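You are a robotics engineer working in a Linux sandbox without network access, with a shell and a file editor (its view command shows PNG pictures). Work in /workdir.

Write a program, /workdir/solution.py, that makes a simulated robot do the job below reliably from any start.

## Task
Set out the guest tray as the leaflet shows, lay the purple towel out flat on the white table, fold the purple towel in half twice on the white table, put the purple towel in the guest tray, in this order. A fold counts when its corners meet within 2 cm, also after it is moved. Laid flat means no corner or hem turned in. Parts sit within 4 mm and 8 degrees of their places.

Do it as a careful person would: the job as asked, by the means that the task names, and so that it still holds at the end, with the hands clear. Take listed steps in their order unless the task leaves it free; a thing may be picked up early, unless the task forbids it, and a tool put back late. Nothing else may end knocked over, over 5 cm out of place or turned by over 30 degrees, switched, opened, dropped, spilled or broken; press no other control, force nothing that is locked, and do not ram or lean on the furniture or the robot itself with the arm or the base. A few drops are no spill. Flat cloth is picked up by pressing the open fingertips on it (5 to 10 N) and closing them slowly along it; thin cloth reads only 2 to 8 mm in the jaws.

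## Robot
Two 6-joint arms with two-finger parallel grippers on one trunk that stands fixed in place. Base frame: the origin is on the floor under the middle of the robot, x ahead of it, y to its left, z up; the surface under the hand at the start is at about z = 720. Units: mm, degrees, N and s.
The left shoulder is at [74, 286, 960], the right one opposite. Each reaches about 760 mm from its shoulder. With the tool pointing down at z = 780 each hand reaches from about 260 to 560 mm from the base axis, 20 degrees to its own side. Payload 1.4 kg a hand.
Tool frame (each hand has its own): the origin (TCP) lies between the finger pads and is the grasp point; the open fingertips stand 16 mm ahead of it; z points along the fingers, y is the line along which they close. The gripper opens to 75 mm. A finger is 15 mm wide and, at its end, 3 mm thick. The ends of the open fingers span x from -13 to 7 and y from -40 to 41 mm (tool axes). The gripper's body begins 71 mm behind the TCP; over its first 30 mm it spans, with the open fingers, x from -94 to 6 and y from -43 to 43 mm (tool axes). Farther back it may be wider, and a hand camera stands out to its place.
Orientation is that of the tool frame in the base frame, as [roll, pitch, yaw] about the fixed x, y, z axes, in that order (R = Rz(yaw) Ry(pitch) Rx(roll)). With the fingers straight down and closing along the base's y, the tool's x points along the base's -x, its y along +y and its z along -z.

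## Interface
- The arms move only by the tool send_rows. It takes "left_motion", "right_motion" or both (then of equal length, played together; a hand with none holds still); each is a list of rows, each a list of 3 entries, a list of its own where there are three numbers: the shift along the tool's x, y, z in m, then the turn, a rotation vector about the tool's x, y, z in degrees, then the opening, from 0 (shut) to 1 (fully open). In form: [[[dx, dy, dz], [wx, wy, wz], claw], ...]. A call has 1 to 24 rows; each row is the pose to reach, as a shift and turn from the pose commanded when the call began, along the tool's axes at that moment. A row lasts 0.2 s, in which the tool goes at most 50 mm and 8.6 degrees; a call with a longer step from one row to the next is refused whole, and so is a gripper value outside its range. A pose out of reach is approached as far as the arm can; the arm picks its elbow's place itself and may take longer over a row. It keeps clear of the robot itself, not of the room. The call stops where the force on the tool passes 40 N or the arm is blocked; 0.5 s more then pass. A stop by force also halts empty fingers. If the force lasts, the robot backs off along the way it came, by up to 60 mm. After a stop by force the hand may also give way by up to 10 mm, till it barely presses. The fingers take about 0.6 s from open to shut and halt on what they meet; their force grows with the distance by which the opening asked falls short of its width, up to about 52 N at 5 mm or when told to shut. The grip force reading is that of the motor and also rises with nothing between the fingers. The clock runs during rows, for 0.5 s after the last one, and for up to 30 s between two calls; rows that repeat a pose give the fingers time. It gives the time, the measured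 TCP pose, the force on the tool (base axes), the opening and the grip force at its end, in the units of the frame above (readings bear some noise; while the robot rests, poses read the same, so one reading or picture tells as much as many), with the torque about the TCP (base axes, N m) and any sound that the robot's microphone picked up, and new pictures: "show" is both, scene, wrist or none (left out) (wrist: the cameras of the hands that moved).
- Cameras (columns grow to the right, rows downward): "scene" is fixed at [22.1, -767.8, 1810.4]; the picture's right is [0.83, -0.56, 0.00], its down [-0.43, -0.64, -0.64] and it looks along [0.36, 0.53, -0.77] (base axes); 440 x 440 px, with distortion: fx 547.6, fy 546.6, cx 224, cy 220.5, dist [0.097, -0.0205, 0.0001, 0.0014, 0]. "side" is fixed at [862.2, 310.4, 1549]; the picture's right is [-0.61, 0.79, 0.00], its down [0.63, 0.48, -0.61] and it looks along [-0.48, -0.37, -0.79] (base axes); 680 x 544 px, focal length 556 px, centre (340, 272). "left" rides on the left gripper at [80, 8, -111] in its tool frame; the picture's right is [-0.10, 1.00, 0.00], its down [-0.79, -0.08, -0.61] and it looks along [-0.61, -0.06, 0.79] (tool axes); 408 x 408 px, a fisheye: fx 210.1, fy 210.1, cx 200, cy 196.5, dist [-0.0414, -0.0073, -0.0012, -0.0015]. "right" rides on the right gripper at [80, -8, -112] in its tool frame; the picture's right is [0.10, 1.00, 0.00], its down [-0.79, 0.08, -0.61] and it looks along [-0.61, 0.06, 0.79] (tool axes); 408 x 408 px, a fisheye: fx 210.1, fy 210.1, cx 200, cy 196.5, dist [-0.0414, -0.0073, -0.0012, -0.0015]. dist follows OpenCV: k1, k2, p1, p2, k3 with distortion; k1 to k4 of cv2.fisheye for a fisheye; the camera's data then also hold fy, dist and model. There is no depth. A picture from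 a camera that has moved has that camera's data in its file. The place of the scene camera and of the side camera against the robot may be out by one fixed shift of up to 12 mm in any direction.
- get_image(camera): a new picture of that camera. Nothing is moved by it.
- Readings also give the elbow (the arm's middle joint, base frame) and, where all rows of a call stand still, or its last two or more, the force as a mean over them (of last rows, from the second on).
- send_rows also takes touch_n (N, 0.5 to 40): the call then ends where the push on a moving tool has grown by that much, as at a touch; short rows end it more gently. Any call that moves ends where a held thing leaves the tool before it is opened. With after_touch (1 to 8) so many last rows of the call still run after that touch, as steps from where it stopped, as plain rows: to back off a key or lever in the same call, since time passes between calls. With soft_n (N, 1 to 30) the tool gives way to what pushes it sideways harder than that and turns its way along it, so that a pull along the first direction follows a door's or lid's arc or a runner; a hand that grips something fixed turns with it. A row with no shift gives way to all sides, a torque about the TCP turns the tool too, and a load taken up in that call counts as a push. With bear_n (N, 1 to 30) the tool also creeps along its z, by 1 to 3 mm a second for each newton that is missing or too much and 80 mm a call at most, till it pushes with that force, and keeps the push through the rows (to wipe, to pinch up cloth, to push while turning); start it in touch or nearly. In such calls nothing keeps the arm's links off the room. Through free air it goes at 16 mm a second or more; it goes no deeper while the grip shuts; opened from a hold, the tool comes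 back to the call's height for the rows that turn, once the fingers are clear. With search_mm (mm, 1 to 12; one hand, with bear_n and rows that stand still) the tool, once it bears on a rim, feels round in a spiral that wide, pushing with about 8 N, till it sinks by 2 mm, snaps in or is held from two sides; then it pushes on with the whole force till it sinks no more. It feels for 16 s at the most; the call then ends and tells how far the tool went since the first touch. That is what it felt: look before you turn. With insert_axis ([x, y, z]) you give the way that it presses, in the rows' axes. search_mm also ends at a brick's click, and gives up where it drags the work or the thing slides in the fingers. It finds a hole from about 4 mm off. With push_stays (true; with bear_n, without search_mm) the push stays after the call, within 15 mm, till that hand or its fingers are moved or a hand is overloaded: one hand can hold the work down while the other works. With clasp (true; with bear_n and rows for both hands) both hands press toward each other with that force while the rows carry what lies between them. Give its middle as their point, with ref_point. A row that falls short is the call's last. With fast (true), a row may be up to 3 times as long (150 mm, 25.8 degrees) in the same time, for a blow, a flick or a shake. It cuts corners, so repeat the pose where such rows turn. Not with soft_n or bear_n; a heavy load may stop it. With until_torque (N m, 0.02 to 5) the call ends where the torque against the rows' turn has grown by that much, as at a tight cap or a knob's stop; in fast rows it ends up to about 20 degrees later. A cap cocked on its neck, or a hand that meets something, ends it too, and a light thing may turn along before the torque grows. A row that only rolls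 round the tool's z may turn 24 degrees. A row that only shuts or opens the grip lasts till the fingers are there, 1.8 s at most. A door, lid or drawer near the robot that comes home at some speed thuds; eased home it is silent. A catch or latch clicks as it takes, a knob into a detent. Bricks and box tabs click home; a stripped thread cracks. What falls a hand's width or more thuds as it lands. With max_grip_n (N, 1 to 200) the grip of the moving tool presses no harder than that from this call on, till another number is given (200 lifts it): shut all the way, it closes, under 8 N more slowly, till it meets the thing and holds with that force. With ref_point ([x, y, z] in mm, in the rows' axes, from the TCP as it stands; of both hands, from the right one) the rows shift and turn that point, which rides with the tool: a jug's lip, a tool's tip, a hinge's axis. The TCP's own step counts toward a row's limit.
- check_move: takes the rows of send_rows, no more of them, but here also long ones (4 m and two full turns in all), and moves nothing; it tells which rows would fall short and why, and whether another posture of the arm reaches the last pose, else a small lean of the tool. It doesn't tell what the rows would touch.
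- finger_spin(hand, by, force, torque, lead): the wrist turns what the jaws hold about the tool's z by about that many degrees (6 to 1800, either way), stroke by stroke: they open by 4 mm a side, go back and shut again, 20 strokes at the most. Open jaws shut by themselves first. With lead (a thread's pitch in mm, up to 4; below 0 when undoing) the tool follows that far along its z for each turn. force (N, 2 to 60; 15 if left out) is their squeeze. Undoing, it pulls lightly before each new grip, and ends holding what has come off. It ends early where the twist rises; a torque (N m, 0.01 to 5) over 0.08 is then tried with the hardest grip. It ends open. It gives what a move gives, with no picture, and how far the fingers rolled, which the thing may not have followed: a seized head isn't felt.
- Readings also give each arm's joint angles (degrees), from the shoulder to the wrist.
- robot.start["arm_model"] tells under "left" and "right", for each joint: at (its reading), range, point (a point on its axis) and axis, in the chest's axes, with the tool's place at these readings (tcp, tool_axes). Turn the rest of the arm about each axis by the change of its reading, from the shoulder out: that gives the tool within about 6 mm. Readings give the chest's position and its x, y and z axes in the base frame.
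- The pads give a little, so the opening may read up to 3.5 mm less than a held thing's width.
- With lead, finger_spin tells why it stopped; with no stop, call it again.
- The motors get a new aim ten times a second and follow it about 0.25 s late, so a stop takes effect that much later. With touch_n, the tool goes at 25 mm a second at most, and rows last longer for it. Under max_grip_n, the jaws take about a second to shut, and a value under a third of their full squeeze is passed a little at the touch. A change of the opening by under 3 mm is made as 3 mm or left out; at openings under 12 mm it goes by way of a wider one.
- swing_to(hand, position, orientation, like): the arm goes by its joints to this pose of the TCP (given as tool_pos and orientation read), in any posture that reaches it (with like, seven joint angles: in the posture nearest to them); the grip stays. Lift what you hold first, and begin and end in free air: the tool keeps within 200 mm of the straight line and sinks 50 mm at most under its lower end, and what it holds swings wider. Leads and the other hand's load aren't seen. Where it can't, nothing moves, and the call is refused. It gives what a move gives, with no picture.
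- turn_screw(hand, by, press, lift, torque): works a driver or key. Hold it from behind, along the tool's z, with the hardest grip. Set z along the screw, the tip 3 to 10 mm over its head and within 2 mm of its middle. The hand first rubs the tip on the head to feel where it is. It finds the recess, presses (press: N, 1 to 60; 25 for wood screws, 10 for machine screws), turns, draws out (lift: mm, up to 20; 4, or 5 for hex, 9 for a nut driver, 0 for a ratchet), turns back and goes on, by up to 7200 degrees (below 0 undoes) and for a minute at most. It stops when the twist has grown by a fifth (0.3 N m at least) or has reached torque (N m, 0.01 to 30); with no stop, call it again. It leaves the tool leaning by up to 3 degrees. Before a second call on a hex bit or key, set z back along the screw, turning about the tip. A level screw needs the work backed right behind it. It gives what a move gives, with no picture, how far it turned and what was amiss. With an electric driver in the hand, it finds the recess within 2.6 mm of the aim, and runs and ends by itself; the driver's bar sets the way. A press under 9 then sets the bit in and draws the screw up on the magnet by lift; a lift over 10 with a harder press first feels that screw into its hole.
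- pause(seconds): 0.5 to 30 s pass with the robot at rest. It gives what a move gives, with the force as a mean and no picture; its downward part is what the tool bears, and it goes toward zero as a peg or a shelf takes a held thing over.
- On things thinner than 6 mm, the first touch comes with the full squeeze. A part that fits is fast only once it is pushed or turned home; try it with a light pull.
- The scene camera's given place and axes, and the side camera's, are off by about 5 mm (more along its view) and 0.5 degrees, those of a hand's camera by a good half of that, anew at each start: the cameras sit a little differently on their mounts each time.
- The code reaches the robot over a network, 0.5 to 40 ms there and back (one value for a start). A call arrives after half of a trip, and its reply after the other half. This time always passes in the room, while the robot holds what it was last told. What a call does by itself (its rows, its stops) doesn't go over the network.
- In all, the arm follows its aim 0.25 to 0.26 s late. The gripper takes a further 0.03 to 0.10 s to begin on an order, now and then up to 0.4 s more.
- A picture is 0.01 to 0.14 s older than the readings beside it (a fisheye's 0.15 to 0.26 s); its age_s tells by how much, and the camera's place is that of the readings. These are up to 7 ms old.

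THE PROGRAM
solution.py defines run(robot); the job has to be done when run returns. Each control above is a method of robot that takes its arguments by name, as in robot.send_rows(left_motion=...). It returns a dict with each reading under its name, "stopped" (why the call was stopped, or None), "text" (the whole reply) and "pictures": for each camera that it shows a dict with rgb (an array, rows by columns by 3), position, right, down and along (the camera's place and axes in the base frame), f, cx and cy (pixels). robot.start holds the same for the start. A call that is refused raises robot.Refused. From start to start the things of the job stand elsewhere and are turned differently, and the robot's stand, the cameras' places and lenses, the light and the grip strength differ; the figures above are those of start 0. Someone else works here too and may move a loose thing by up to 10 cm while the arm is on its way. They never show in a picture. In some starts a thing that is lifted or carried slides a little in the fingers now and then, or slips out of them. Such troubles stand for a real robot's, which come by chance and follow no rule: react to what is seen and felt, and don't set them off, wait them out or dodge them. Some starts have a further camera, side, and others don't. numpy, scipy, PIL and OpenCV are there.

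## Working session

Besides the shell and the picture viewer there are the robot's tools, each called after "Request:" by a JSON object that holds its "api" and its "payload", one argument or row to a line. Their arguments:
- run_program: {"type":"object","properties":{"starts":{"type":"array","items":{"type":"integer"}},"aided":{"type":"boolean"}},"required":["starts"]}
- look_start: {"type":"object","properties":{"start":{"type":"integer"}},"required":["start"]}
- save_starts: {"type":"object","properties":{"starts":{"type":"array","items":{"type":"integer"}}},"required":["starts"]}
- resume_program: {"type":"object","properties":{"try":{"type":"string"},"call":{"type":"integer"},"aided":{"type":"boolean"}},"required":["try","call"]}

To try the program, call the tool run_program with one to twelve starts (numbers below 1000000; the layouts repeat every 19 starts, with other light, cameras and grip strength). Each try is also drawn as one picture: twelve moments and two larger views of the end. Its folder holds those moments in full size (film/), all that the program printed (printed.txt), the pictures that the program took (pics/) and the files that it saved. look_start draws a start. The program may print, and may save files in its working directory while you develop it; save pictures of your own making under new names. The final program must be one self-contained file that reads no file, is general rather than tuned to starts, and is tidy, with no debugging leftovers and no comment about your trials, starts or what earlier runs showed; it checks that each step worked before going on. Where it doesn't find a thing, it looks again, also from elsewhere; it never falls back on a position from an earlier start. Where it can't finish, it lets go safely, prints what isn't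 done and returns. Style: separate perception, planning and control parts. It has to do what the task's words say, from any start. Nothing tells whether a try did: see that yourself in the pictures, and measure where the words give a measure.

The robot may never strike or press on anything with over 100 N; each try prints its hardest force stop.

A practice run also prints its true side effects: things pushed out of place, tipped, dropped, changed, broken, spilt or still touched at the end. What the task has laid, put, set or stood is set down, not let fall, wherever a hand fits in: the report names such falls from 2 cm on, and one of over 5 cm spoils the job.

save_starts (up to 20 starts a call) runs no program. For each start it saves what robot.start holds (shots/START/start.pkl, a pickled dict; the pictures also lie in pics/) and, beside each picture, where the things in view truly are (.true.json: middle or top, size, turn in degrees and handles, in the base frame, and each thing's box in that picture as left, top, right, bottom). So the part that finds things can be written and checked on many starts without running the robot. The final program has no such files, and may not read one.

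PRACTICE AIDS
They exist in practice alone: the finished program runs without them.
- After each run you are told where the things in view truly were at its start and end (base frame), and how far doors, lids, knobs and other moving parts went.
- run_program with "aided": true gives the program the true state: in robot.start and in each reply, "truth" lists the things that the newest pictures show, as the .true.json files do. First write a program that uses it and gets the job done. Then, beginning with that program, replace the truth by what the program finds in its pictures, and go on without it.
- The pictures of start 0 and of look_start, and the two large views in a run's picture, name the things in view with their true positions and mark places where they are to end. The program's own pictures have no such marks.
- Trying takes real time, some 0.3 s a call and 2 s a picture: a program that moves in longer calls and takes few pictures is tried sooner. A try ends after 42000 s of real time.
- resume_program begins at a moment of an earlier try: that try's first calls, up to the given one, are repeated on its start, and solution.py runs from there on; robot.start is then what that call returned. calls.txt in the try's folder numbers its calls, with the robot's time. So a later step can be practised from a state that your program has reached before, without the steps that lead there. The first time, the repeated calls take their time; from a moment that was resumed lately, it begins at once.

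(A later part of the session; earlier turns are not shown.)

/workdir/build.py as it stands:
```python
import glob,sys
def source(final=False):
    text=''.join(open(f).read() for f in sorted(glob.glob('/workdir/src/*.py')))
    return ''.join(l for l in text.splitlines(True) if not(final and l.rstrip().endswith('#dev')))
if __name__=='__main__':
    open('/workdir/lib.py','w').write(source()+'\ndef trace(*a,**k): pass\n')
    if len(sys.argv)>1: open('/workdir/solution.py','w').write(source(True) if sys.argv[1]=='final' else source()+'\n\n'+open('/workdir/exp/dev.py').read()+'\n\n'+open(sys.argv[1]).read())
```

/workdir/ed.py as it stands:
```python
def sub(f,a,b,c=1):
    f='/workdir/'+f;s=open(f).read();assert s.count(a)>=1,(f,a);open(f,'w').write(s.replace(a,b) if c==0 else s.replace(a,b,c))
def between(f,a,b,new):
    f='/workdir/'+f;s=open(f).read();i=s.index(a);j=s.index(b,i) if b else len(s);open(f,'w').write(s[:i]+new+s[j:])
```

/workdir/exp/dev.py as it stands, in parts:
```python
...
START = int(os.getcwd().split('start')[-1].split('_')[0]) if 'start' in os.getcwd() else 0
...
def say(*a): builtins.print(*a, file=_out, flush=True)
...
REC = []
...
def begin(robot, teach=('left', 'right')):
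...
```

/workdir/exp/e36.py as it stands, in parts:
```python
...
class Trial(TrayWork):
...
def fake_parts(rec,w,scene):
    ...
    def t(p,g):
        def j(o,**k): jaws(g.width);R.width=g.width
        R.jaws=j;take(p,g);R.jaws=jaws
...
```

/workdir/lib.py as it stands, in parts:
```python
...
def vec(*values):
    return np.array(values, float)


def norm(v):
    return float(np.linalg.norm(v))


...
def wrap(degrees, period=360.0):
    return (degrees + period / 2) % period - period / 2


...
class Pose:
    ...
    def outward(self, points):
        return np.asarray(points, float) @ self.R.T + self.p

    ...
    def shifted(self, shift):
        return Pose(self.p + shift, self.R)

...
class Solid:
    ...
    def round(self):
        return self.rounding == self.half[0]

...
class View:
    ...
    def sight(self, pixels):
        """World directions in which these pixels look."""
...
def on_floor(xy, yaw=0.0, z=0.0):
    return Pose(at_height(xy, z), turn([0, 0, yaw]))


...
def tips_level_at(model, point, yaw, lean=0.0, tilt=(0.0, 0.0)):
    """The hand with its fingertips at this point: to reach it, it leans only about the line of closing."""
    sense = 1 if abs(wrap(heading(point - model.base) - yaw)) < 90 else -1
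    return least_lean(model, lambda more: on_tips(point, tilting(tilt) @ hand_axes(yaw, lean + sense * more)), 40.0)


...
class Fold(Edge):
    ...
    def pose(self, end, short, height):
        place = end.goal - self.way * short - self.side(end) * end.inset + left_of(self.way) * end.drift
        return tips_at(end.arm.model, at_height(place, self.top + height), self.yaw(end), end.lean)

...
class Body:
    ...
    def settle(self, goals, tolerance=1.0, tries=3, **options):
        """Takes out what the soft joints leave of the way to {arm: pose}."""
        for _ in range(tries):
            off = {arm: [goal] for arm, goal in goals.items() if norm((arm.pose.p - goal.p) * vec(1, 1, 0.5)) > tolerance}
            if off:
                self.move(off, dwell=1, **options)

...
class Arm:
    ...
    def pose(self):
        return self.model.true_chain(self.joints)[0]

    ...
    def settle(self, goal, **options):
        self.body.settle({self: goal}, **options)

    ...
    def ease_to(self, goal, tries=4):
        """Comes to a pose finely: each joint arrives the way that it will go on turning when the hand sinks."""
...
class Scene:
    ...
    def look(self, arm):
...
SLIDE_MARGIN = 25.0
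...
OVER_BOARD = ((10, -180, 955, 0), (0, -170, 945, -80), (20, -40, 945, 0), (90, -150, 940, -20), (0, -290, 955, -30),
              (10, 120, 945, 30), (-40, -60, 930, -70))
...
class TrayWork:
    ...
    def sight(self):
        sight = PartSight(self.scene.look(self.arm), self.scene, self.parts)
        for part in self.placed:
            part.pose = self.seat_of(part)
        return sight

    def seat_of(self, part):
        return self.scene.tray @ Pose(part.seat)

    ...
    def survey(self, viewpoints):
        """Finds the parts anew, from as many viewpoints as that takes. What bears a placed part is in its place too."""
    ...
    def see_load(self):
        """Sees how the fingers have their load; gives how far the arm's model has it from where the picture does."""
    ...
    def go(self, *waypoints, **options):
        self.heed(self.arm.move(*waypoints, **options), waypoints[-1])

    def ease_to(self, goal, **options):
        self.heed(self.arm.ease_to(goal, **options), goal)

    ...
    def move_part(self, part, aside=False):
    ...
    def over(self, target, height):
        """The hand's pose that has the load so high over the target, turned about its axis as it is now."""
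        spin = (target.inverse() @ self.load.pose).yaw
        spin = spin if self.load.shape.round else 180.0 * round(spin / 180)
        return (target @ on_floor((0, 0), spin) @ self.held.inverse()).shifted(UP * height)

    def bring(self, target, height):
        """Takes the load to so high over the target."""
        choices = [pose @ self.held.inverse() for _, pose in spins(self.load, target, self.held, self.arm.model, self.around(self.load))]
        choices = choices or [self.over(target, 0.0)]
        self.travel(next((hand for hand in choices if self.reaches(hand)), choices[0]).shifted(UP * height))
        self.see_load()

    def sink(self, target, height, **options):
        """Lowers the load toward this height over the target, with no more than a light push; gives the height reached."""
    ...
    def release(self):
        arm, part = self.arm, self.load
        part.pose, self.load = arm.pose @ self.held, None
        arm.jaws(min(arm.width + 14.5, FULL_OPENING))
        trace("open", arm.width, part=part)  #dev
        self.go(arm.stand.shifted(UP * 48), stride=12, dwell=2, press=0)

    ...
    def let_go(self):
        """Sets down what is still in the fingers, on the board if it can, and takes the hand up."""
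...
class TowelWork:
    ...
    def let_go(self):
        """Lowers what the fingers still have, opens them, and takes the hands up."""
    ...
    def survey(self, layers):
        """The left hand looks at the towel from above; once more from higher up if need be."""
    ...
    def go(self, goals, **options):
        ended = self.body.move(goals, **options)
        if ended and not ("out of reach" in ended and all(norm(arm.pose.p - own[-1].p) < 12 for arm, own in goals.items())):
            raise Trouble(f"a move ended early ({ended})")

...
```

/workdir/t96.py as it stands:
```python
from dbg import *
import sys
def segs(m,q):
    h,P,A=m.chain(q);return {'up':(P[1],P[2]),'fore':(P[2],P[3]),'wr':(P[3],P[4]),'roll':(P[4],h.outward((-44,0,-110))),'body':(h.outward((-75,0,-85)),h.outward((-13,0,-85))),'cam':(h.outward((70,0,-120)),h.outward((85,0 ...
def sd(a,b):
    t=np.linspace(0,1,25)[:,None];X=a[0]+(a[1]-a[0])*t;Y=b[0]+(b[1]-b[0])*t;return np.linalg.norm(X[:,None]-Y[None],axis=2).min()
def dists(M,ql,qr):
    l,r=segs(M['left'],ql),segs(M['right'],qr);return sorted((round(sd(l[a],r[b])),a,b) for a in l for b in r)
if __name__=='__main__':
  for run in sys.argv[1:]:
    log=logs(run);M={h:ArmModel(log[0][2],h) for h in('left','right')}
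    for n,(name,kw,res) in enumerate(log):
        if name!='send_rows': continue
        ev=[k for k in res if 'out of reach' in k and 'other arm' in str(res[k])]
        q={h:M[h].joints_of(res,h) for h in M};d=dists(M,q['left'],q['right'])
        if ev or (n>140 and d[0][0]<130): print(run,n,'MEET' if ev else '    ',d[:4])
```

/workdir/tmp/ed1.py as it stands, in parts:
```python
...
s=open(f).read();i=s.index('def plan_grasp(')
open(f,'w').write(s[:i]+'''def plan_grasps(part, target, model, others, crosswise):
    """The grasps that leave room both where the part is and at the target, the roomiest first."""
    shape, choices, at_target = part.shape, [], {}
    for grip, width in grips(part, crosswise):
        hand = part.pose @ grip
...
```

```bash
cd /workdir && cat > exp/e38.py <<'E'
def tr(tag,w):
    T=REC[0].truth;d=T['china soap dish'];t=T['bamboo guest tray'];c=np.array(d['centre'])-t['centre']
    return '%s(%.0f,%.0f,%.0f t%s y%s f%.0f)'%(tag,c[0]+63.8,c[1]+114.2,d['centre'][2]-742,d['tilt'],round(wrap(d['yaw']-t['yaw']+90,180)+180)%180-90,norm(w.arm.force))
class Trial(TrayWork):
    def check_seat(self,part):
        self.sight();t=REC[0].truth['china soap dish']
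        part.pose=self.seat_of(part) if REC[0].fake else on_floor(t['centre'],t['yaw']+90,t['centre'][2]-8)
    def insert(self,part):
        rim=part.depth;arm=self.arm;over,h=self.variant;o=[];T0=np.array(REC[0].truth['bamboo guest tray']['centre'])
        self.bring(self.seat_of(part), rim + SLIDE_MARGIN)
        self.ease_to(self.over(self.seat_of(part), max(rim + 5, 15)), tries=1)
        seat=self.seat_of(part).shifted(self.see_load()+RNG.uniform(-2.5,2.5,3)*vec(1,1,0))
        self.ease_to(self.over(seat,rim+3),tries=2)
        self.sink(seat,1.0,stride=4)
        self.release();o.append(tr('O',self))
        seat=self.seat_of(part)
        P=lambda x,y,z=h:tips_level_at(arm.model,seat.outward((x,y,z)),seat.yaw-90)
        self.go(P(0,0,35),opening=36,dwell=1);self.scene.look(arm)
        self.go(P(0,0),stride=8,dwell=1);arm.settle(P(0,0),tries=1)
        for tag,x,y in(('X',14.5+over,0),('x',-14.5-over,0),('',0,0),('Y',0,16.5+over),('y',0,-14.5-over),('',0,0)):
            self.go(P(x,y),stride=4 if tag else 10,dwell=1)
            if tag: o.append(tr(tag,self))
        self.go(P(0,0,70),stride=12,dwell=2);o.append(tr('E',self))
        say('TRIAL',self.variant,*o,'tray',np.array(REC[0].truth['bamboo guest tray']['centre'])-T0,REC[0].truth['bamboo guest tray']['yaw'])
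RNG=np.random.default_rng(START)
VARIANTS=[(3.5,10.5),(5,10.5),(6.5,10.5),(3.5,12),(5,12),(6.5,12)]
def experiment(robot):
    rec,body,scene,L,R=begin(robot)
    w=Trial(body,scene);dish=w.parts[4]
    if rec.fake: fake_parts(rec,w,scene)
    w.survey(OVER_BOARD)
    for k in range(6):
        w.variant=VARIANTS[(k+START)%6]
        try: w.move_part(dish)
        except Trouble as t:
            say('TROUBLE',t);w.let_go();w.survey(OVER_BOARD)
        w.failed=[]
E
sed -n '/^def fake_parts/,$p' exp/e36.py >> exp/e38.py; python build.py exp/e38.py && timeout 500 python dry.py 0 3 2>&1 | cut -c1-200 | grep -E "TRIAL|CRASH|TROUBLE|LIMIT" | head -8
```

```text
   LIMIT 53 right [  20.   17.  128.   34.   89. -119.] [ 366. -229.  804.]
   LIMIT 59 right [   6.   18.  132.   30.   90. -257.] [ 339. -226.  789.]
   LIMIT 60 right [   6.   20.  133.   28.   90. -264.] [ 333. -227.  779.]
TRIAL (3.5, 10.5) O(34,-97,-6 t0 y2 f1) X(34,-97,-6 t0 y2 f1) x(34,-97,-6 t0 y2 f1) Y(34,-97,-6 t0 y2 f1) y(34,-97,-6 t0 y2 f1) E(34,-97,-6 t0 y2 f1) tray [0. 0. 0.] -90.0
TRIAL (5, 10.5) O(34,-97,-6 t0 y2 f1) X(34,-97,-6 t0 y2 f1) x(34,-97,-6 t0 y2 f1) Y(34,-97,-6 t0 y2 f1) y(34,-97,-6 t0 y2 f1) E(34,-97,-6 t0 y2 f1) tray [0. 0. 0.] -90.0
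TRIAL (6.5, 10.5) O(34,-97,-6 t0 y2 f1) X(34,-97,-6 t0 y2 f1) x(34,-97,-6 t0 y2 f1) Y(34,-97,-6 t0 y2 f1) y(34,-97,-6 t0 y2 f1) E(34,-97,-6 t0 y2 f1) tray [0. 0. 0.] -90.0
TRIAL (3.5, 12) O(34,-97,-6 t0 y2 f1) X(34,-97,-6 t0 y2 f1) x(34,-97,-6 t0 y2 f1) Y(34,-97,-6 t0 y2 f1) y(34,-97,-6 t0 y2 f1) E(34,-97,-6 t0 y2 f1) tray [0. 0. 0.] -90.0
TRIAL (5, 12) O(34,-97,-6 t0 y2 f1) X(34,-97,-6 t0 y2 f1) x(34,-97,-6 t0 y2 f1) Y(34,-97,-6 t0 y2 f1) y(34,-97,-6 t0 y2 f1) E(34,-97,-6 t0 y2 f1) tray [0. 0. 0.] -90.0
```

```bash
cd /workdir && python - <<'E'
from ed import *
sub('exp/e38.py',"        P=lambda x,y,z=h:tips_level_at(arm.model,seat.outward((x,y,z)),seat.yaw-90)","        s=np.sign(arm.pose.R[1,0]);P=lambda x,y,z=h:tips_level_at(arm.model,seat.outward((x,y*s,z)),seat.yaw-90*s)")
E
python build.py exp/e38.py && timeout 500 python dry.py 0 3 2>&1 | cut -c1-100 | grep -E "CRASH|TROUBLE|LIMIT" | head -8
```

```text
   LIMIT 12 right [-53.  -2.  98.  80.  90. -53.] [ 182. -519. 1014.]
```

Request:
{"api": "run_program", "payload": {
  "starts": [0,1,3,4,5,7,10,12,14],
  "aided": true
}}

```text
start 0: the program ran to its end; ended at 300 s after 213 calls; force stops 0; side effects: none; picture: runs/044_start0/film.png
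truly, at the start (base frame, mm): small shampoo bottle middle [465.0, -385.0, 770.0], turned -83.0 degrees; small conditioner bottle middle [530.0, -315.0, 770.0], turned -84.0 degrees; small body wash bottle middle [530.0, -385.0, 770.0], turned -97.0 degrees; small lotion bottle middle [465.0, -315.0, 770.0], turned -97.0 degrees; china soap dish middle [375.0, -323.0, 736.0], turned -88.0 degrees; guest soap middle [290.0, -395.0, 739.0], turned -92.0 degrees; cotton pad jar middle [387.0, -403.0, 756.0], turned -90.0 degrees; wooden jar lid middle [278.0, -320.0, 737.0], turned -88.0 degrees; purple towel middle [584.0, 277.0, 733.0], its own corners [[713.0, 147.0, 727.0], [669.0, 414.0, 723.0], [427.0, 391.0, 725.0], [495.0, 143.0, 723.0]], 53% lying open; white table top [615.0, -260.0, 720.0], turned -90.0 degrees; guest tray top [405.0, -55.0, 734.0], turned -90.0 degrees; green work board middle [395.0, -190.0, 724.0], turned -90.0 degrees; bamboo guest tray middle [405.0, -112.0, 741.0], turned -90.0 degrees; guest tray leaflet middle [755.0, -262.0, 853.0], turned -97.0 degrees
truly, at the end (base frame, mm): small shampoo bottle middle [465.0, -385.0, 770.0], turned -83.0 degrees; small conditioner bottle middle [530.0, -315.0, 770.0], turned -84.0 degrees; small body wash bottle middle [530.0, -385.0, 770.0], turned -97.0 degrees; small lotion bottle middle [465.0, -315.0, 770.0], turned -97.0 degrees; china soap dish middle [341.0, -227.0, 742.0], turned 90.0 degrees; guest soap middle [290.0, -395.0, 739.0], turned -92.0 degrees; cotton pad jar middle [387.0, -403.0, 756.0], turned -90.0 degrees; wooden jar lid middle [278.0, -320.0, 737.0], turned -88.0 degrees; purple towel middle [584.0, 277.0, 733.0], its own corners [[713.0, 147.0, 727.0], [669.0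, 414.0, 723.0], [427.0, 391.0, 725.0], [495.0, 143.0, 723.0]], 53% lying open; white table top [615.0, -260.0, 720.0], turned -90.0 degrees; guest tray top [405.0, -55.0, 734.0], turned -90.0 degrees; green work board middle [395.0, -190.0, 724.0], turned -90.0 degrees; bamboo guest tray middle [405.0, -112.0, 741.0], turned -90.0 degrees; guest tray leaflet middle [755.0, -262.0, 853.0], turned -97.0 degrees

start 1: the program ran to its end; ended at 308 s after 214 calls; force stops 0; side effects: none; picture: runs/044_start1/film.png
truly, at the start (base frame, mm): small shampoo bottle middle [420.0, -409.0, 770.0], turned 45.0 degrees; small conditioner bottle middle [495.0, -301.0, 770.0], turned 177.0 degrees; small body wash bottle middle [480.0, -385.0, 770.0], turned -97.0 degrees; small lotion bottle middle [396.0, -299.0, 770.0], turned -4.0 degrees; china soap dish middle [325.0, -323.0, 736.0], turned -88.0 degrees; guest soap middle [240.0, -395.0, 739.0], turned -92.0 degrees; cotton pad jar middle [337.0, -403.0, 756.0], turned -90.0 degrees; wooden jar lid middle [228.0, -320.0, 737.0], turned -88.0 degrees; purple towel middle [547.0, 276.0, 733.0], its own corners [[581.0, 96.0, 727.0], [695.0, 342.0, 723.0], [482.0, 459.0, 725.0], [399.0, 215.0, 723.0]], 54% lying open; white table top [565.0, -260.0, 720.0], turned -90.0 degrees; guest tray top [355.0, -55.0, 734.0], turned -90.0 degrees; bamboo guest tray middle [355.0, -112.0, 741.0], turned -90.0 degrees; green work board middle [345.0, -190.0, 724.0], turned -90.0 degrees; guest tray leaflet middle [648.0, -135.0, 853.0], turned -89.0 degrees
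truly, at the end (base frame, mm): small shampoo bottle middle [420.0, -409.0, 770.0], turned 45.0 degrees; small conditioner bottle middle [495.0, -301.0, 770.0], turned 177.0 degrees; small body wash bottle middle [480.0, -385.0, 770.0], turned -97.0 degrees; small lotion bottle middle [396.0, -299.0, 770.0], turned -4.0 degrees; china soap dish middle [291.0, -227.0, 742.0], turned 90.0 degrees; guest soap middle [240.0, -395.0, 739.0], turned -92.0 degrees; cotton pad jar middle [337.0, -403.0, 756.0], turned -90.0 degrees; wooden jar lid middle [228.0, -320.0, 737.0], turned -88.0 degrees; purple towel middle [547.0, 276.0, 733.0], its own corners [[581.0, 96.0, 727.0], [695.0, 342.0, 723.0], [482.0, 459.0, 725.0], [399.0, 215.0, 723.0]], 54% lying open; white table top [565.0, -260.0, 720.0], turned -90.0 degrees; guest tray top [355.0, -55.0, 734.0], turned -90.0 degrees; green work board middle [345.0, -190.0, 724.0], turned -90.0 degrees; bamboo guest tray middle [355.0, -112.0, 741.0], turned -90.0 degrees; guest tray leaflet middle [648.0, -135.0, 853.0], turned -89.0 degrees

start 3: the program ran to its end; ended at 288 s after 211 calls; force stops 0; side effects: none; picture: runs/044_start3/film.png
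truly, at the start (base frame, mm): small shampoo bottle middle [415.0, -535.0, 770.0], turned -83.0 degrees; small conditioner bottle middle [472.0, -473.0, 770.0], turned -117.0 degrees; small body wash bottle middle [494.0, -548.0, 770.0], turned 58.0 degrees; small lotion bottle middle [415.0, -465.0, 770.0], turned -97.0 degrees; china soap dish middle [325.0, -473.0, 736.0], turned -88.0 degrees; guest soap middle [240.0, -545.0, 739.0], turned -92.0 degrees; cotton pad jar middle [308.0, -548.0, 756.0], turned 90.0 degrees; wooden jar lid middle [228.0, -470.0, 737.0], turned -88.0 degrees; purple towel middle [564.0, 101.0, 733.0], its own corners [[630.0, -70.0, 727.0], [698.0, 193.0, 723.0], [467.0, 269.0, 725.0], [429.0, 14.0, 723.0]], 54% lying open; white table top [565.0, -410.0, 720.0], turned -90.0 degrees; guest tray top [355.0, -205.0, 734.0], turned -90.0 degrees; bamboo guest tray middle [355.0, -262.0, 741.0], turned -90.0 degrees; green work board middle [345.0, -340.0, 724.0], turned -90.0 degrees
truly, at the end (base frame, mm): small shampoo bottle middle [415.0, -535.0, 770.0], turned -83.0 degrees; small conditioner bottle middle [472.0, -473.0, 770.0], turned -117.0 degrees; small body wash bottle middle [494.0, -548.0, 770.0], turned 58.0 degrees; small lotion bottle middle [415.0, -465.0, 770.0], turned -97.0 degrees; china soap dish middle [292.0, -375.0, 742.0], turned -90.0 degrees; guest soap middle [240.0, -545.0, 739.0], turned -92.0 degrees; cotton pad jar middle [308.0, -549.0, 756.0], turned 89.0 degrees; wooden jar lid middle [228.0, -470.0, 737.0], turned -88.0 degrees; purple towel middle [564.0, 101.0, 733.0], its own corners [[630.0, -70.0, 727.0], [698.0, 193.0, 723.0], [467.0, 269.0, 725.0], [429.0, 14.0, 723.0]], 54% lying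 open; white table top [565.0, -410.0, 720.0], turned -90.0 degrees; guest tray top [356.0, -205.0, 734.0], turned -90.0 degrees; green work board middle [345.0, -340.0, 724.0], turned -90.0 degrees; bamboo guest tray middle [356.0, -262.0, 741.0], turned -90.0 degrees; guest tray leaflet middle [680.0, -424.0, 853.0], turned -94.0 degrees

start 4: the program ran to its end; ended at 314 s after 220 calls; force stops 0; side effects: none; picture: runs/044_start4/film.png
truly, at the start (base frame, mm): small shampoo bottle middle [416.0, -413.0, 770.0], turned -79.0 degrees; small conditioner bottle middle [493.0, -369.0, 770.0], turned -118.0 degrees; small body wash bottle middle [480.0, -435.0, 770.0], turned -97.0 degrees; small lotion bottle middle [415.0, -365.0, 770.0], turned -97.0 degrees; china soap dish middle [325.0, -373.0, 736.0], turned -88.0 degrees; guest soap middle [240.0, -445.0, 739.0], turned -92.0 degrees; cotton pad jar middle [337.0, -453.0, 756.0], turned -90.0 degrees; wooden jar lid middle [228.0, -370.0, 737.0], turned -88.0 degrees; purple towel middle [539.0, 226.0, 733.0], its own corners [[567.0, 45.0, 727.0], [689.0, 288.0, 723.0], [479.0, 411.0, 725.0], [389.0, 170.0, 723.0]], 54% lying open; white table top [565.0, -310.0, 720.0], turned -90.0 degrees; guest tray top [355.0, -105.0, 734.0], turned -90.0 degrees; bamboo guest tray middle [355.0, -162.0, 741.0], turned -90.0 degrees; green work board middle [345.0, -240.0, 724.0], turned -90.0 degrees
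truly, at the end (base frame, mm): small shampoo bottle middle [416.0, -413.0, 770.0], turned -79.0 degrees; small conditioner bottle middle [493.0, -369.0, 770.0], turned -118.0 degrees; small body wash bottle middle [480.0, -435.0, 770.0], turned -97.0 degrees; small lotion bottle middle [415.0, -365.0, 770.0], turned -97.0 degrees; china soap dish middle [292.0, -277.0, 742.0], turned 90.0 degrees; guest soap middle [240.0, -445.0, 739.0], turned -92.0 degrees; cotton pad jar middle [337.0, -453.0, 756.0], turned -90.0 degrees; wooden jar lid middle [228.0, -370.0, 737.0], turned -88.0 degrees; purple towel middle [539.0, 226.0, 733.0], its own corners [[567.0, 45.0, 727.0], [689.0, 288.0, 723.0], [479.0, 411.0, 725.0], [389.0, 170.0, 723.0]], 54% lying open; white table top [565.0, -310.0, 720.0], turned -90.0 degrees; guest tray top [355.0, -105.0, 734.0], turned -90.0 degrees; green work board middle [345.0, -240.0, 724.0], turned -90.0 degrees; bamboo guest tray middle [355.0, -162.0, 741.0], turned -90.0 degrees; guest tray leaflet middle [692.0, -210.0, 853.0], turned -85.0 degrees

start 5: the program ran to its end; ended at 289 s after 196 calls; force stops 0; side effects: none; picture: runs/044_start5/film.png
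truly, at the start (base frame, mm): small shampoo bottle middle [412.0, -472.0, 770.0], turned -106.0 degrees; small conditioner bottle middle [480.0, -415.0, 770.0], turned -84.0 degrees; small body wash bottle middle [480.0, -485.0, 770.0], turned -97.0 degrees; small lotion bottle middle [415.0, -415.0, 770.0], turned -97.0 degrees; china soap dish middle [325.0, -423.0, 736.0], turned -88.0 degrees; guest soap middle [240.0, -495.0, 739.0], turned -92.0 degrees; cotton pad jar middle [337.0, -503.0, 756.0], turned -90.0 degrees; wooden jar lid middle [228.0, -420.0, 737.0], turned -88.0 degrees; purple towel middle [529.0, 171.0, 733.0], its own corners [[549.0, -11.0, 727.0], [681.0, 226.0, 723.0], [477.0, 358.0, 725.0], [376.0, 121.0, 723.0]], 54% lying open; white table top [565.0, -360.0, 720.0], turned -90.0 degrees; guest tray top [355.0, -155.0, 734.0], turned -90.0 degrees; green work board middle [345.0, -290.0, 724.0], turned -90.0 degrees; bamboo guest tray middle [355.0, -212.0, 741.0], turned -90.0 degrees; guest tray leaflet middle [673.0, -268.0, 853.0], turned -99.0 degrees
truly, at the end (base frame, mm): small shampoo bottle middle [412.0, -472.0, 770.0], turned -106.0 degrees; small conditioner bottle middle [480.0, -415.0, 770.0], turned -84.0 degrees; small body wash bottle middle [480.0, -485.0, 770.0], turned -97.0 degrees; small lotion bottle middle [415.0, -415.0, 770.0], turned -97.0 degrees; china soap dish middle [291.0, -324.0, 745.0], turned -89.0 degrees; guest soap middle [240.0, -495.0, 739.0], turned -92.0 degrees; cotton pad jar middle [337.0, -503.0, 756.0], turned -90.0 degrees; wooden jar lid middle [228.0, -420.0, 737.0], turned -88.0 degrees; purple towel middle [529.0, 171.0, 733.0], its own corners [[549.0, -11.0, 727.0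], [681.0, 226.0, 723.0], [477.0, 358.0, 725.0], [376.0, 121.0, 723.0]], 54% lying open; white table top [565.0, -360.0, 720.0], turned -90.0 degrees; guest tray top [355.0, -155.0, 734.0], turned -90.0 degrees; green work board middle [345.0, -290.0, 724.0], turned -90.0 degrees; bamboo guest tray middle [356.0, -212.0, 741.0], turned -90.0 degrees; guest tray leaflet middle [673.0, -268.0, 853.0], turned -99.0 degrees

start 7: the program ran to its end; ended at 296 s after 212 calls; force stops 1, the hardest at 40 N; side effects: none; picture: runs/044_start7/film.png
truly, at the start (base frame, mm): small shampoo bottle middle [402.0, -365.0, 770.0], turned -173.0 degrees; small conditioner bottle middle [480.0, -265.0, 770.0], turned -84.0 degrees; small body wash bottle middle [480.0, -335.0, 770.0], turned -97.0 degrees; small lotion bottle middle [415.0, -265.0, 770.0], turned -97.0 degrees; china soap dish middle [325.0, -273.0, 736.0], turned -88.0 degrees; guest soap middle [240.0, -345.0, 739.0], turned -92.0 degrees; cotton pad jar middle [337.0, -353.0, 756.0], turned -90.0 degrees; wooden jar lid middle [228.0, -270.0, 737.0], turned -88.0 degrees; purple towel middle [464.0, 329.0, 733.0], its own corners [[498.0, 149.0, 727.0], [612.0, 396.0, 723.0], [398.0, 512.0, 725.0], [316.0, 268.0, 723.0]], 54% lying open; white table top [565.0, -210.0, 720.0], turned -90.0 degrees; guest tray top [355.0, -5.0, 734.0], turned -90.0 degrees; bamboo guest tray middle [355.0, -62.0, 741.0], turned -90.0 degrees; green work board middle [345.0, -140.0, 724.0], turned -90.0 degrees
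truly, at the end (base frame, mm): small shampoo bottle middle [402.0, -365.0, 770.0], turned -173.0 degrees; small conditioner bottle middle [480.0, -265.0, 770.0], turned -84.0 degrees; small body wash bottle middle [480.0, -335.0, 770.0], turned -97.0 degrees; small lotion bottle middle [415.0, -265.0, 770.0], turned -97.0 degrees; china soap dish middle [291.0, -177.0, 742.0], turned -90.0 degrees; guest soap middle [240.0, -345.0, 739.0], turned -92.0 degrees; cotton pad jar middle [337.0, -353.0, 756.0], turned -90.0 degrees; wooden jar lid middle [228.0, -270.0, 737.0], turned -88.0 degrees; purple towel middle [464.0, 329.0, 733.0], its own corners [[498.0, 149.0, 727.0], [612.0, 396.0, 723.0], [398.0, 512.0, 725.0], [316.0, 268.0, 723.0]], 54% lying open; white table top [565.0, -210.0, 720.0], turned -90.0 degrees; guest tray top [355.0, -5.0, 734.0], turned -90.0 degrees; green work board middle [345.0, -140.0, 724.0], turned -90.0 degrees; bamboo guest tray middle [355.0, -62.0, 741.0], turned -90.0 degrees; guest tray leaflet middle [671.0, -221.0, 853.0], turned -104.0 degrees

start 10: the program ran to its end; ended at 292 s after 216 calls; force stops 0; side effects: none; picture: runs/044_start10/film.png
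truly, at the start (base frame, mm): small shampoo bottle middle [421.0, -505.0, 770.0], turned -33.0 degrees; small conditioner bottle middle [480.0, -415.0, 770.0], turned -84.0 degrees; small body wash bottle middle [480.0, -485.0, 770.0], turned -97.0 degrees; small lotion bottle middle [415.0, -415.0, 770.0], turned -97.0 degrees; china soap dish middle [325.0, -423.0, 736.0], turned -88.0 degrees; guest soap middle [240.0, -495.0, 739.0], turned -92.0 degrees; cotton pad jar middle [337.0, -503.0, 756.0], turned -90.0 degrees; wooden jar lid middle [228.0, -420.0, 737.0], turned -88.0 degrees; purple towel middle [490.0, 188.0, 733.0], its own corners [[517.0, 7.0, 727.0], [640.0, 249.0, 723.0], [431.0, 374.0, 725.0], [340.0, 132.0, 723.0]], 54% lying open; white table top [565.0, -360.0, 720.0], turned -90.0 degrees; guest tray top [355.0, -155.0, 734.0], turned -90.0 degrees; green work board middle [345.0, -290.0, 724.0], turned -90.0 degrees; bamboo guest tray middle [355.0, -212.0, 741.0], turned -90.0 degrees; guest tray leaflet middle [639.0, -300.0, 853.0], turned -88.0 degrees
truly, at the end (base frame, mm): small shampoo bottle middle [421.0, -505.0, 770.0], turned -33.0 degrees; small conditioner bottle middle [480.0, -415.0, 770.0], turned -84.0 degrees; small body wash bottle middle [480.0, -485.0, 770.0], turned -97.0 degrees; small lotion bottle middle [415.0, -415.0, 770.0], turned -97.0 degrees; china soap dish middle [291.0, -327.0, 742.0], turned 90.0 degrees; guest soap middle [240.0, -495.0, 739.0], turned -92.0 degrees; cotton pad jar middle [337.0, -503.0, 756.0], turned -90.0 degrees; wooden jar lid middle [228.0, -420.0, 737.0], turned -88.0 degrees; purple towel middle [490.0, 188.0, 733.0], its own corners [[517.0, 7.0, 727.0], [640.0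, 249.0, 723.0], [431.0, 374.0, 725.0], [340.0, 132.0, 723.0]], 54% lying open; white table top [565.0, -360.0, 720.0], turned -90.0 degrees; guest tray top [355.0, -155.0, 734.0], turned -90.0 degrees; green work board middle [345.0, -290.0, 724.0], turned -90.0 degrees; bamboo guest tray middle [355.0, -212.0, 741.0], turned -90.0 degrees; guest tray leaflet middle [639.0, -300.0, 853.0], turned -88.0 degrees

start 12: the program ran to its end; ended at 299 s after 214 calls; force stops 0; side effects: none; picture: runs/044_start12/film.png
truly, at the start (base frame, mm): small shampoo bottle middle [407.0, -429.0, 770.0], turned -24.0 degrees; small conditioner bottle middle [475.0, -351.0, 770.0], turned 54.0 degrees; small body wash bottle middle [480.0, -435.0, 770.0], turned -97.0 degrees; small lotion bottle middle [415.0, -365.0, 770.0], turned -97.0 degrees; china soap dish middle [325.0, -373.0, 736.0], turned -88.0 degrees; guest soap middle [240.0, -445.0, 739.0], turned -92.0 degrees; cotton pad jar middle [337.0, -453.0, 756.0], turned -90.0 degrees; wooden jar lid middle [228.0, -370.0, 737.0], turned -88.0 degrees; purple towel middle [529.0, 217.0, 733.0], its own corners [[585.0, 42.0, 727.0], [668.0, 300.0, 723.0], [442.0, 391.0, 725.0], [389.0, 138.0, 723.0]], 54% lying open; white table top [565.0, -310.0, 720.0], turned -90.0 degrees; guest tray top [355.0, -105.0, 734.0], turned -90.0 degrees; bamboo guest tray middle [355.0, -162.0, 741.0], turned -90.0 degrees; green work board middle [345.0, -240.0, 724.0], turned -90.0 degrees
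truly, at the end (base frame, mm): small shampoo bottle middle [407.0, -429.0, 770.0], turned -24.0 degrees; small conditioner bottle middle [475.0, -351.0, 770.0], turned 54.0 degrees; small body wash bottle middle [480.0, -435.0, 770.0], turned -97.0 degrees; small lotion bottle middle [415.0, -365.0, 770.0], turned -97.0 degrees; china soap dish middle [292.0, -277.0, 742.0], turned 90.0 degrees; guest soap middle [240.0, -445.0, 739.0], turned -92.0 degrees; cotton pad jar middle [337.0, -453.0, 756.0], turned -90.0 degrees; wooden jar lid middle [228.0, -370.0, 737.0], turned -88.0 degrees; purple towel middle [529.0, 217.0, 733.0], its own corners [[585.0, 42.0, 727.0], [668.0, 300.0, 723.0], [442.0, 391.0, 725.0], [389.0, 138.0, 723.0]], 54% lying open; white table top [565.0, -310.0, 720.0], turned -90.0 degrees; guest tray top [355.0, -105.0, 734.0], turned -90.0 degrees; green work board middle [345.0, -240.0, 724.0], turned -90.0 degrees; bamboo guest tray middle [355.0, -162.0, 741.0], turned -90.0 degrees; guest tray leaflet middle [651.0, -344.0, 853.0], turned -91.0 degrees

start 14: the program ran to its end; ended at 300 s after 212 calls; force stops 0; side effects: none; picture: runs/044_start14/film.png
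truly, at the start (base frame, mm): small shampoo bottle middle [415.0, -435.0, 770.0], turned -83.0 degrees; small conditioner bottle middle [473.0, -402.0, 770.0], turned 173.0 degrees; small body wash bottle middle [472.0, -470.0, 770.0], turned -104.0 degrees; small lotion bottle middle [415.0, -365.0, 770.0], turned -97.0 degrees; china soap dish middle [325.0, -373.0, 736.0], turned -88.0 degrees; guest soap middle [258.0, -442.0, 739.0], turned 81.0 degrees; cotton pad jar middle [337.0, -453.0, 756.0], turned -90.0 degrees; wooden jar lid middle [228.0, -370.0, 737.0], turned -88.0 degrees; purple towel middle [519.0, 215.0, 733.0], its own corners [[580.0, 42.0, 727.0], [655.0, 303.0, 723.0], [426.0, 386.0, 725.0], [382.0, 131.0, 723.0]], 54% lying open; white table top [565.0, -310.0, 720.0], turned -90.0 degrees; guest tray top [355.0, -105.0, 734.0], turned -90.0 degrees; bamboo guest tray middle [355.0, -162.0, 741.0], turned -90.0 degrees; green work board middle [345.0, -240.0, 724.0], turned -90.0 degrees
truly, at the end (base frame, mm): small shampoo bottle middle [415.0, -435.0, 770.0], turned -83.0 degrees; small conditioner bottle middle [473.0, -402.0, 770.0], turned 173.0 degrees; small body wash bottle middle [472.0, -470.0, 770.0], turned -104.0 degrees; small lotion bottle middle [415.0, -365.0, 770.0], turned -97.0 degrees; china soap dish middle [291.0, -277.0, 742.0], turned 90.0 degrees; guest soap middle [258.0, -442.0, 739.0], turned 81.0 degrees; cotton pad jar middle [337.0, -453.0, 756.0], turned -90.0 degrees; wooden jar lid middle [228.0, -370.0, 737.0], turned -88.0 degrees; purple towel middle [519.0, 215.0, 733.0], its own corners [[580.0, 42.0, 727.0], [655.0, 303.0, 723.0], [426.0, 386.0, 725.0], [382.0, 131.0, 723.0]], 54% lying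 open; white table top [565.0, -310.0, 720.0], turned -90.0 degrees; guest tray top [355.0, -105.0, 734.0], turned -90.0 degrees; green work board middle [345.0, -240.0, 724.0], turned -90.0 degrees; bamboo guest tray middle [356.0, -162.0, 741.0], turned -90.0 degrees; guest tray leaflet middle [674.0, -218.0, 853.0], turned -103.0 degrees
```

```bash
cd /workdir; grep -E "TRIAL|TROUBLE|CRASH" runs/044_start*/out.txt | sed -E 's/runs.044_start//; s/.out.txt:/ /; s/TRIAL //; s/ y-?0 / /g; s/tray.*//; s/-0/0/g' | awk '{k=$2$3; print k" "$0}' | sort | cut -d' ' -f2- | sed -E 's/ f[0-9]\)/)/g; s/ t0\)/)/g; s/ E\(.*//' | cut -c1-150; grep -B3 -A3 "40 N\|force" runs/044_start7/out.txt | head -20 | cut -c1-200
```

```text
0 (3.5, 10.5) O(-1,0,0) X(1,-1,0) x(0,0,0) Y(0,-1,0) y(0,-1,0)
1 (3.5, 10.5) O(-2,-1,3 t4) X(1,-1,0) x(0,-1,0) Y(0,-1,0) y(0,-1,0)
10 (3.5, 10.5) O(-1,2,3 t5) X(1,2,3 t5) x(0,2,3 t5) Y(0,-1,0) y(0,-1,0)
12 (3.5, 10.5) O(-4,2,5) X(1,2,3 t5) x(0,2,3 t5) Y(0,-1,0) y(0,-1,0)
14 (3.5, 10.5) O(-1,0,5 t6) X(1,0,2 t5) x(0,0,2 t5) Y(0,-1,0) y(0,-1,0)
3 (3.5, 10.5) O(-2,-2,5) X(1,-1,2 t5) x(1,-1,2 t5) Y(0,1,0) y(0,1,0)
4 (3.5, 10.5) O(0,0,0) X(1,0,0) x(0,0,0) Y(0,-1,0) y(0,-1,0)
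7 (3.5, 10.5) O(1,2,3 t5) X(1,1,2 t5) x(-1,2,3 t5) Y(0,-1,0) y(0,-1,0)
0 (3.5, 12) O(2,3,5) X(4,2,5) x(-1,2,3 t5) Y(0,-1,0) y(0,-1,0)
1 (3.5, 12) O(0,1,0) X(1,1,0) x(-1,0,0) Y(-1,-1,0) y(-1,-1,0)
10 (3.5, 12) O(2,-1,2 t4) X(3,-1,3 t4) x(-1,0,0) Y(0,-1,0) y(0,-1,0)
12 (3.5, 12) O(2,-2,5) X(3,-2,5) x(-1,-1,2 t5) Y(0,-4,3 t6) y(0,-3,3 t6)
14 (3.5, 12) O(1,1,2 t5) X(1,1,2 t5) x(1,1,2 t5) Y(1,-1,0) y(1,-1,0)
3 (3.5, 12) O(0,-1,0) X(1,-1,0) x(1,-1,0) Y(1,1,0) y(1,1,0)
4 (3.5, 12) O(-1,2,5) X(2,1,3 t5) x(1,1,3 t5) Y(1,-1,0) y(1,-1,0)
5 (3.5, 12) O(1,0,2 t4) X(2,1,3 t4) x(1,1,2 t4) Y(1,1,2 t4) y(1,1,2 t4)
7 (3.5, 12) O(1,1,2 t5) X(1,1,2 t5) x(0,1,2 t5) Y(0,-1,0) y(0,-1,0)
0 (5, 10.5) O(-2,2,5) X(1,2,3 t5) x(0,2,3 t5) Y(0,-1,0) y(0,-1,0)
1 (5, 10.5) O(0,3,3 t6) X(1,3,3 t5) x(-1,3,3 t5) Y(0,-1,0) y(0,-1,0)
10 (5, 10.5) O(-1,2,3 t5 y-1) X(1,1,3 t5) x(0,1,3 t5) Y(1,-1,0) y(1,-1,0)
12 (5, 10.5) O(-2,1,3 t4) X(1,0,0) x(-1,0,0) Y(-1,-1,0) y(-1,-1,0)
14 (5, 10.5) O(-1,0,2 t4) X(1,-1,0) x(-1,-1,0) Y(-1,-1,0) y(-1,-1,0)
3 (5, 10.5) O(-1,0,2 t4) X(1,0,0) x(0,0,0) Y(0,1,0) y(0,1,0)
4 (5, 10.5) O(-2,3,5) X(1,2,3 t5) x(0,3,3 t5) Y(0,-1,0) y(0,-1,0)
5 (5, 10.5) O(-3,-2,5) X(1,-2,3 t5) x(1,-2,3 t5) Y(0,-4,3 t6) y(1,0,2 t5)
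7 (5, 10.5) O(0,2,3 t5) X(1,2,3 t5) x(-1,2,3 t5) Y(0,-1,0) y(0,-1,0)
0 (5, 12) O(2,-3,5) X(7,-3,5) x(-1,-2,3 t5) Y(0,-5,3 t6) y(-1,-2,3 t5)
1 (5, 12) O(-3,4,5) X(1,3,3 t6) x(1,3,3 t6) Y(1,-1,0) y(1,-1,0)
10 (5, 12) O(-1,-1,0) X(1,-1,0) x(1,-1,0) Y(1,-1,0) y(1,-1,0)
12 (5, 12) O(-3,-1,5) X(1,-2,3 t5) x(0,-2,3 t5) Y(0,-5,3 t6) y(0,-1,2 t5)
14 (5, 12) O(0,1,2 t5) X(1,1,2 t5) x(0,1,2 t5) Y(0,-1,0) y(0,-1,0)
3 (5, 12) O(1,-2,3 t5) X(1,-2,3 t5) x(-1,-2,3 t5) Y(0,1,0) y(0,1,0)
4 (5, 12) O(-1,0,0) X(1,0,0) x(0,0,0) Y(0,-1,0) y(0,-1,0)
5 (5, 12) O(-2,2,5) X(1,2,3 t5) x(-1,2,3 t5) Y(0,5,3 t6) y(-1,2,3 t5 y1)
7 (5, 12) O(1,0,2 t4) X(5,-1,3 t4 y-1) x(-1,0,0 t0 y-1) Y(0,-1,0) y(0,-1,0)
0 (6.5, 10.5) O(1,3,5) X(7,3,5) x(-1,4,3 t6) Y(0,-1,0) y(0,-1,0)
1 (6.5, 10.5) O(2,0,3 t4) X(5,0,3 t4) x(-1,0,0) Y(-1,-1,0) y(-1,-1,0)
10 (6.5, 10.5) O(0,2,3 t5 y-1) X(1,1,2 t5) x(0,1,3 t5) Y(0,-1,0) y(0,-1,0)
12 (6.5, 10.5) O(-1,-1,0) X(1,-1,0) x(0,-1,0) Y(0,-1,0) y(0,-1,0)
14 (6.5, 10.5) O(-1,-1,0) X(1,-1,0) x(0,-1,0) Y(0,-1,0) y(0,0,0)
3 (6.5, 10.5) O(0,-1,2 t5 y1) X(1,1,0) x(0,1,0) Y(0,1,0) y(0,1,0)
4 (6.5, 10.5) O(-2,1,5) X(1,0,2 t5) x(0,1,2 t5) Y(0,-1,0) y(0,-1,0)
5 (6.5, 10.5) O(0,0,0) X(1,0,0) x(0,0,0 t0 y1) Y(0,1,0 t1) y(-1,1,0)
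7 (6.5, 10.5) O(0,0,0) X(1,-1,0) x(0,-1,0) Y(0,-1,0) y(0,-1,0)
0 (6.5, 12) O(-1,3,5) X(1,2,3 t5) x(-1,2,3 t5) Y(0,-1,0) y(0,-1,0)
1 (6.5, 12) O(-1,2,5) X(2,1,2 t5) x(1,1,3 t5) Y(1,-1,0) y(1,-1,0)
10 (6.5, 12) O(-1,1,2 t4) X(1,1,0) x(0,1,0) Y(0,-1,0) y(0,-1,0)
12 (6.5, 12) O(-1,0,3 t4) X(2,-1,0) x(1,-1,0) Y(1,-1,0) y(1,-1,0)
14 (6.5, 12) O(-1,1,0) X(1,0,0) x(0,1,0) Y(1,-1,0) y(1,-1,0)
3 (6.5, 12) O(-1,-1,3 t5) X(1,-1,2 t5) x(1,-1,2 t5) Y(1,1,0) y(1,1,0)
4 (6.5, 12) O(-2,1,5) X(1,0,0) x(1,0,0) Y(1,-1,0) y(1,-1,0)
5 (6.5, 12) O(3,3,5) X(6,3,5) x(-1,2,3 t5) Y(-1,5,3 t6) y(-1,2,3 t5)
7 (6.5, 12) O(-1,-1,0) X(1,-1,0) x(0,-1,0) Y(0,-1,0) y(0,-1,0)
5 TROUBLE the fingers have no room at the soap dish
#101 t=151 w=672   ease [7,8,1,3,-4,-2]
#102 t=152 w=680   ease [19,9,14,2,-2,2]
#103 t=154 w=688 down 5.9 [-10,-10] [0,0,9]
   #104 t=154.9 stopped in row 1 (right hand): the force on the tool passed its limit at 40 N (the reading 
#104 t=155 w=692 open 17.6 | err [-5,0,4] seat [1,1,0] tilt 5
TRIAL (3.5, 12) O(1,1,2 t5 y0 f1) X(1,1,2 t5 y0 f2) x(-0,1,2 t5 y0 f1) Y(-0,-1,0 t0 y0 f3) y(-0,-1,0 t0 y0 f2) E(-0,-1,0 t0 y0 f1) tray [0. 0. 0.] -90.0
#118 t=174 w=770 plan soap dish hand 90 0 26.0 to [291,-176,734] 0 0
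```

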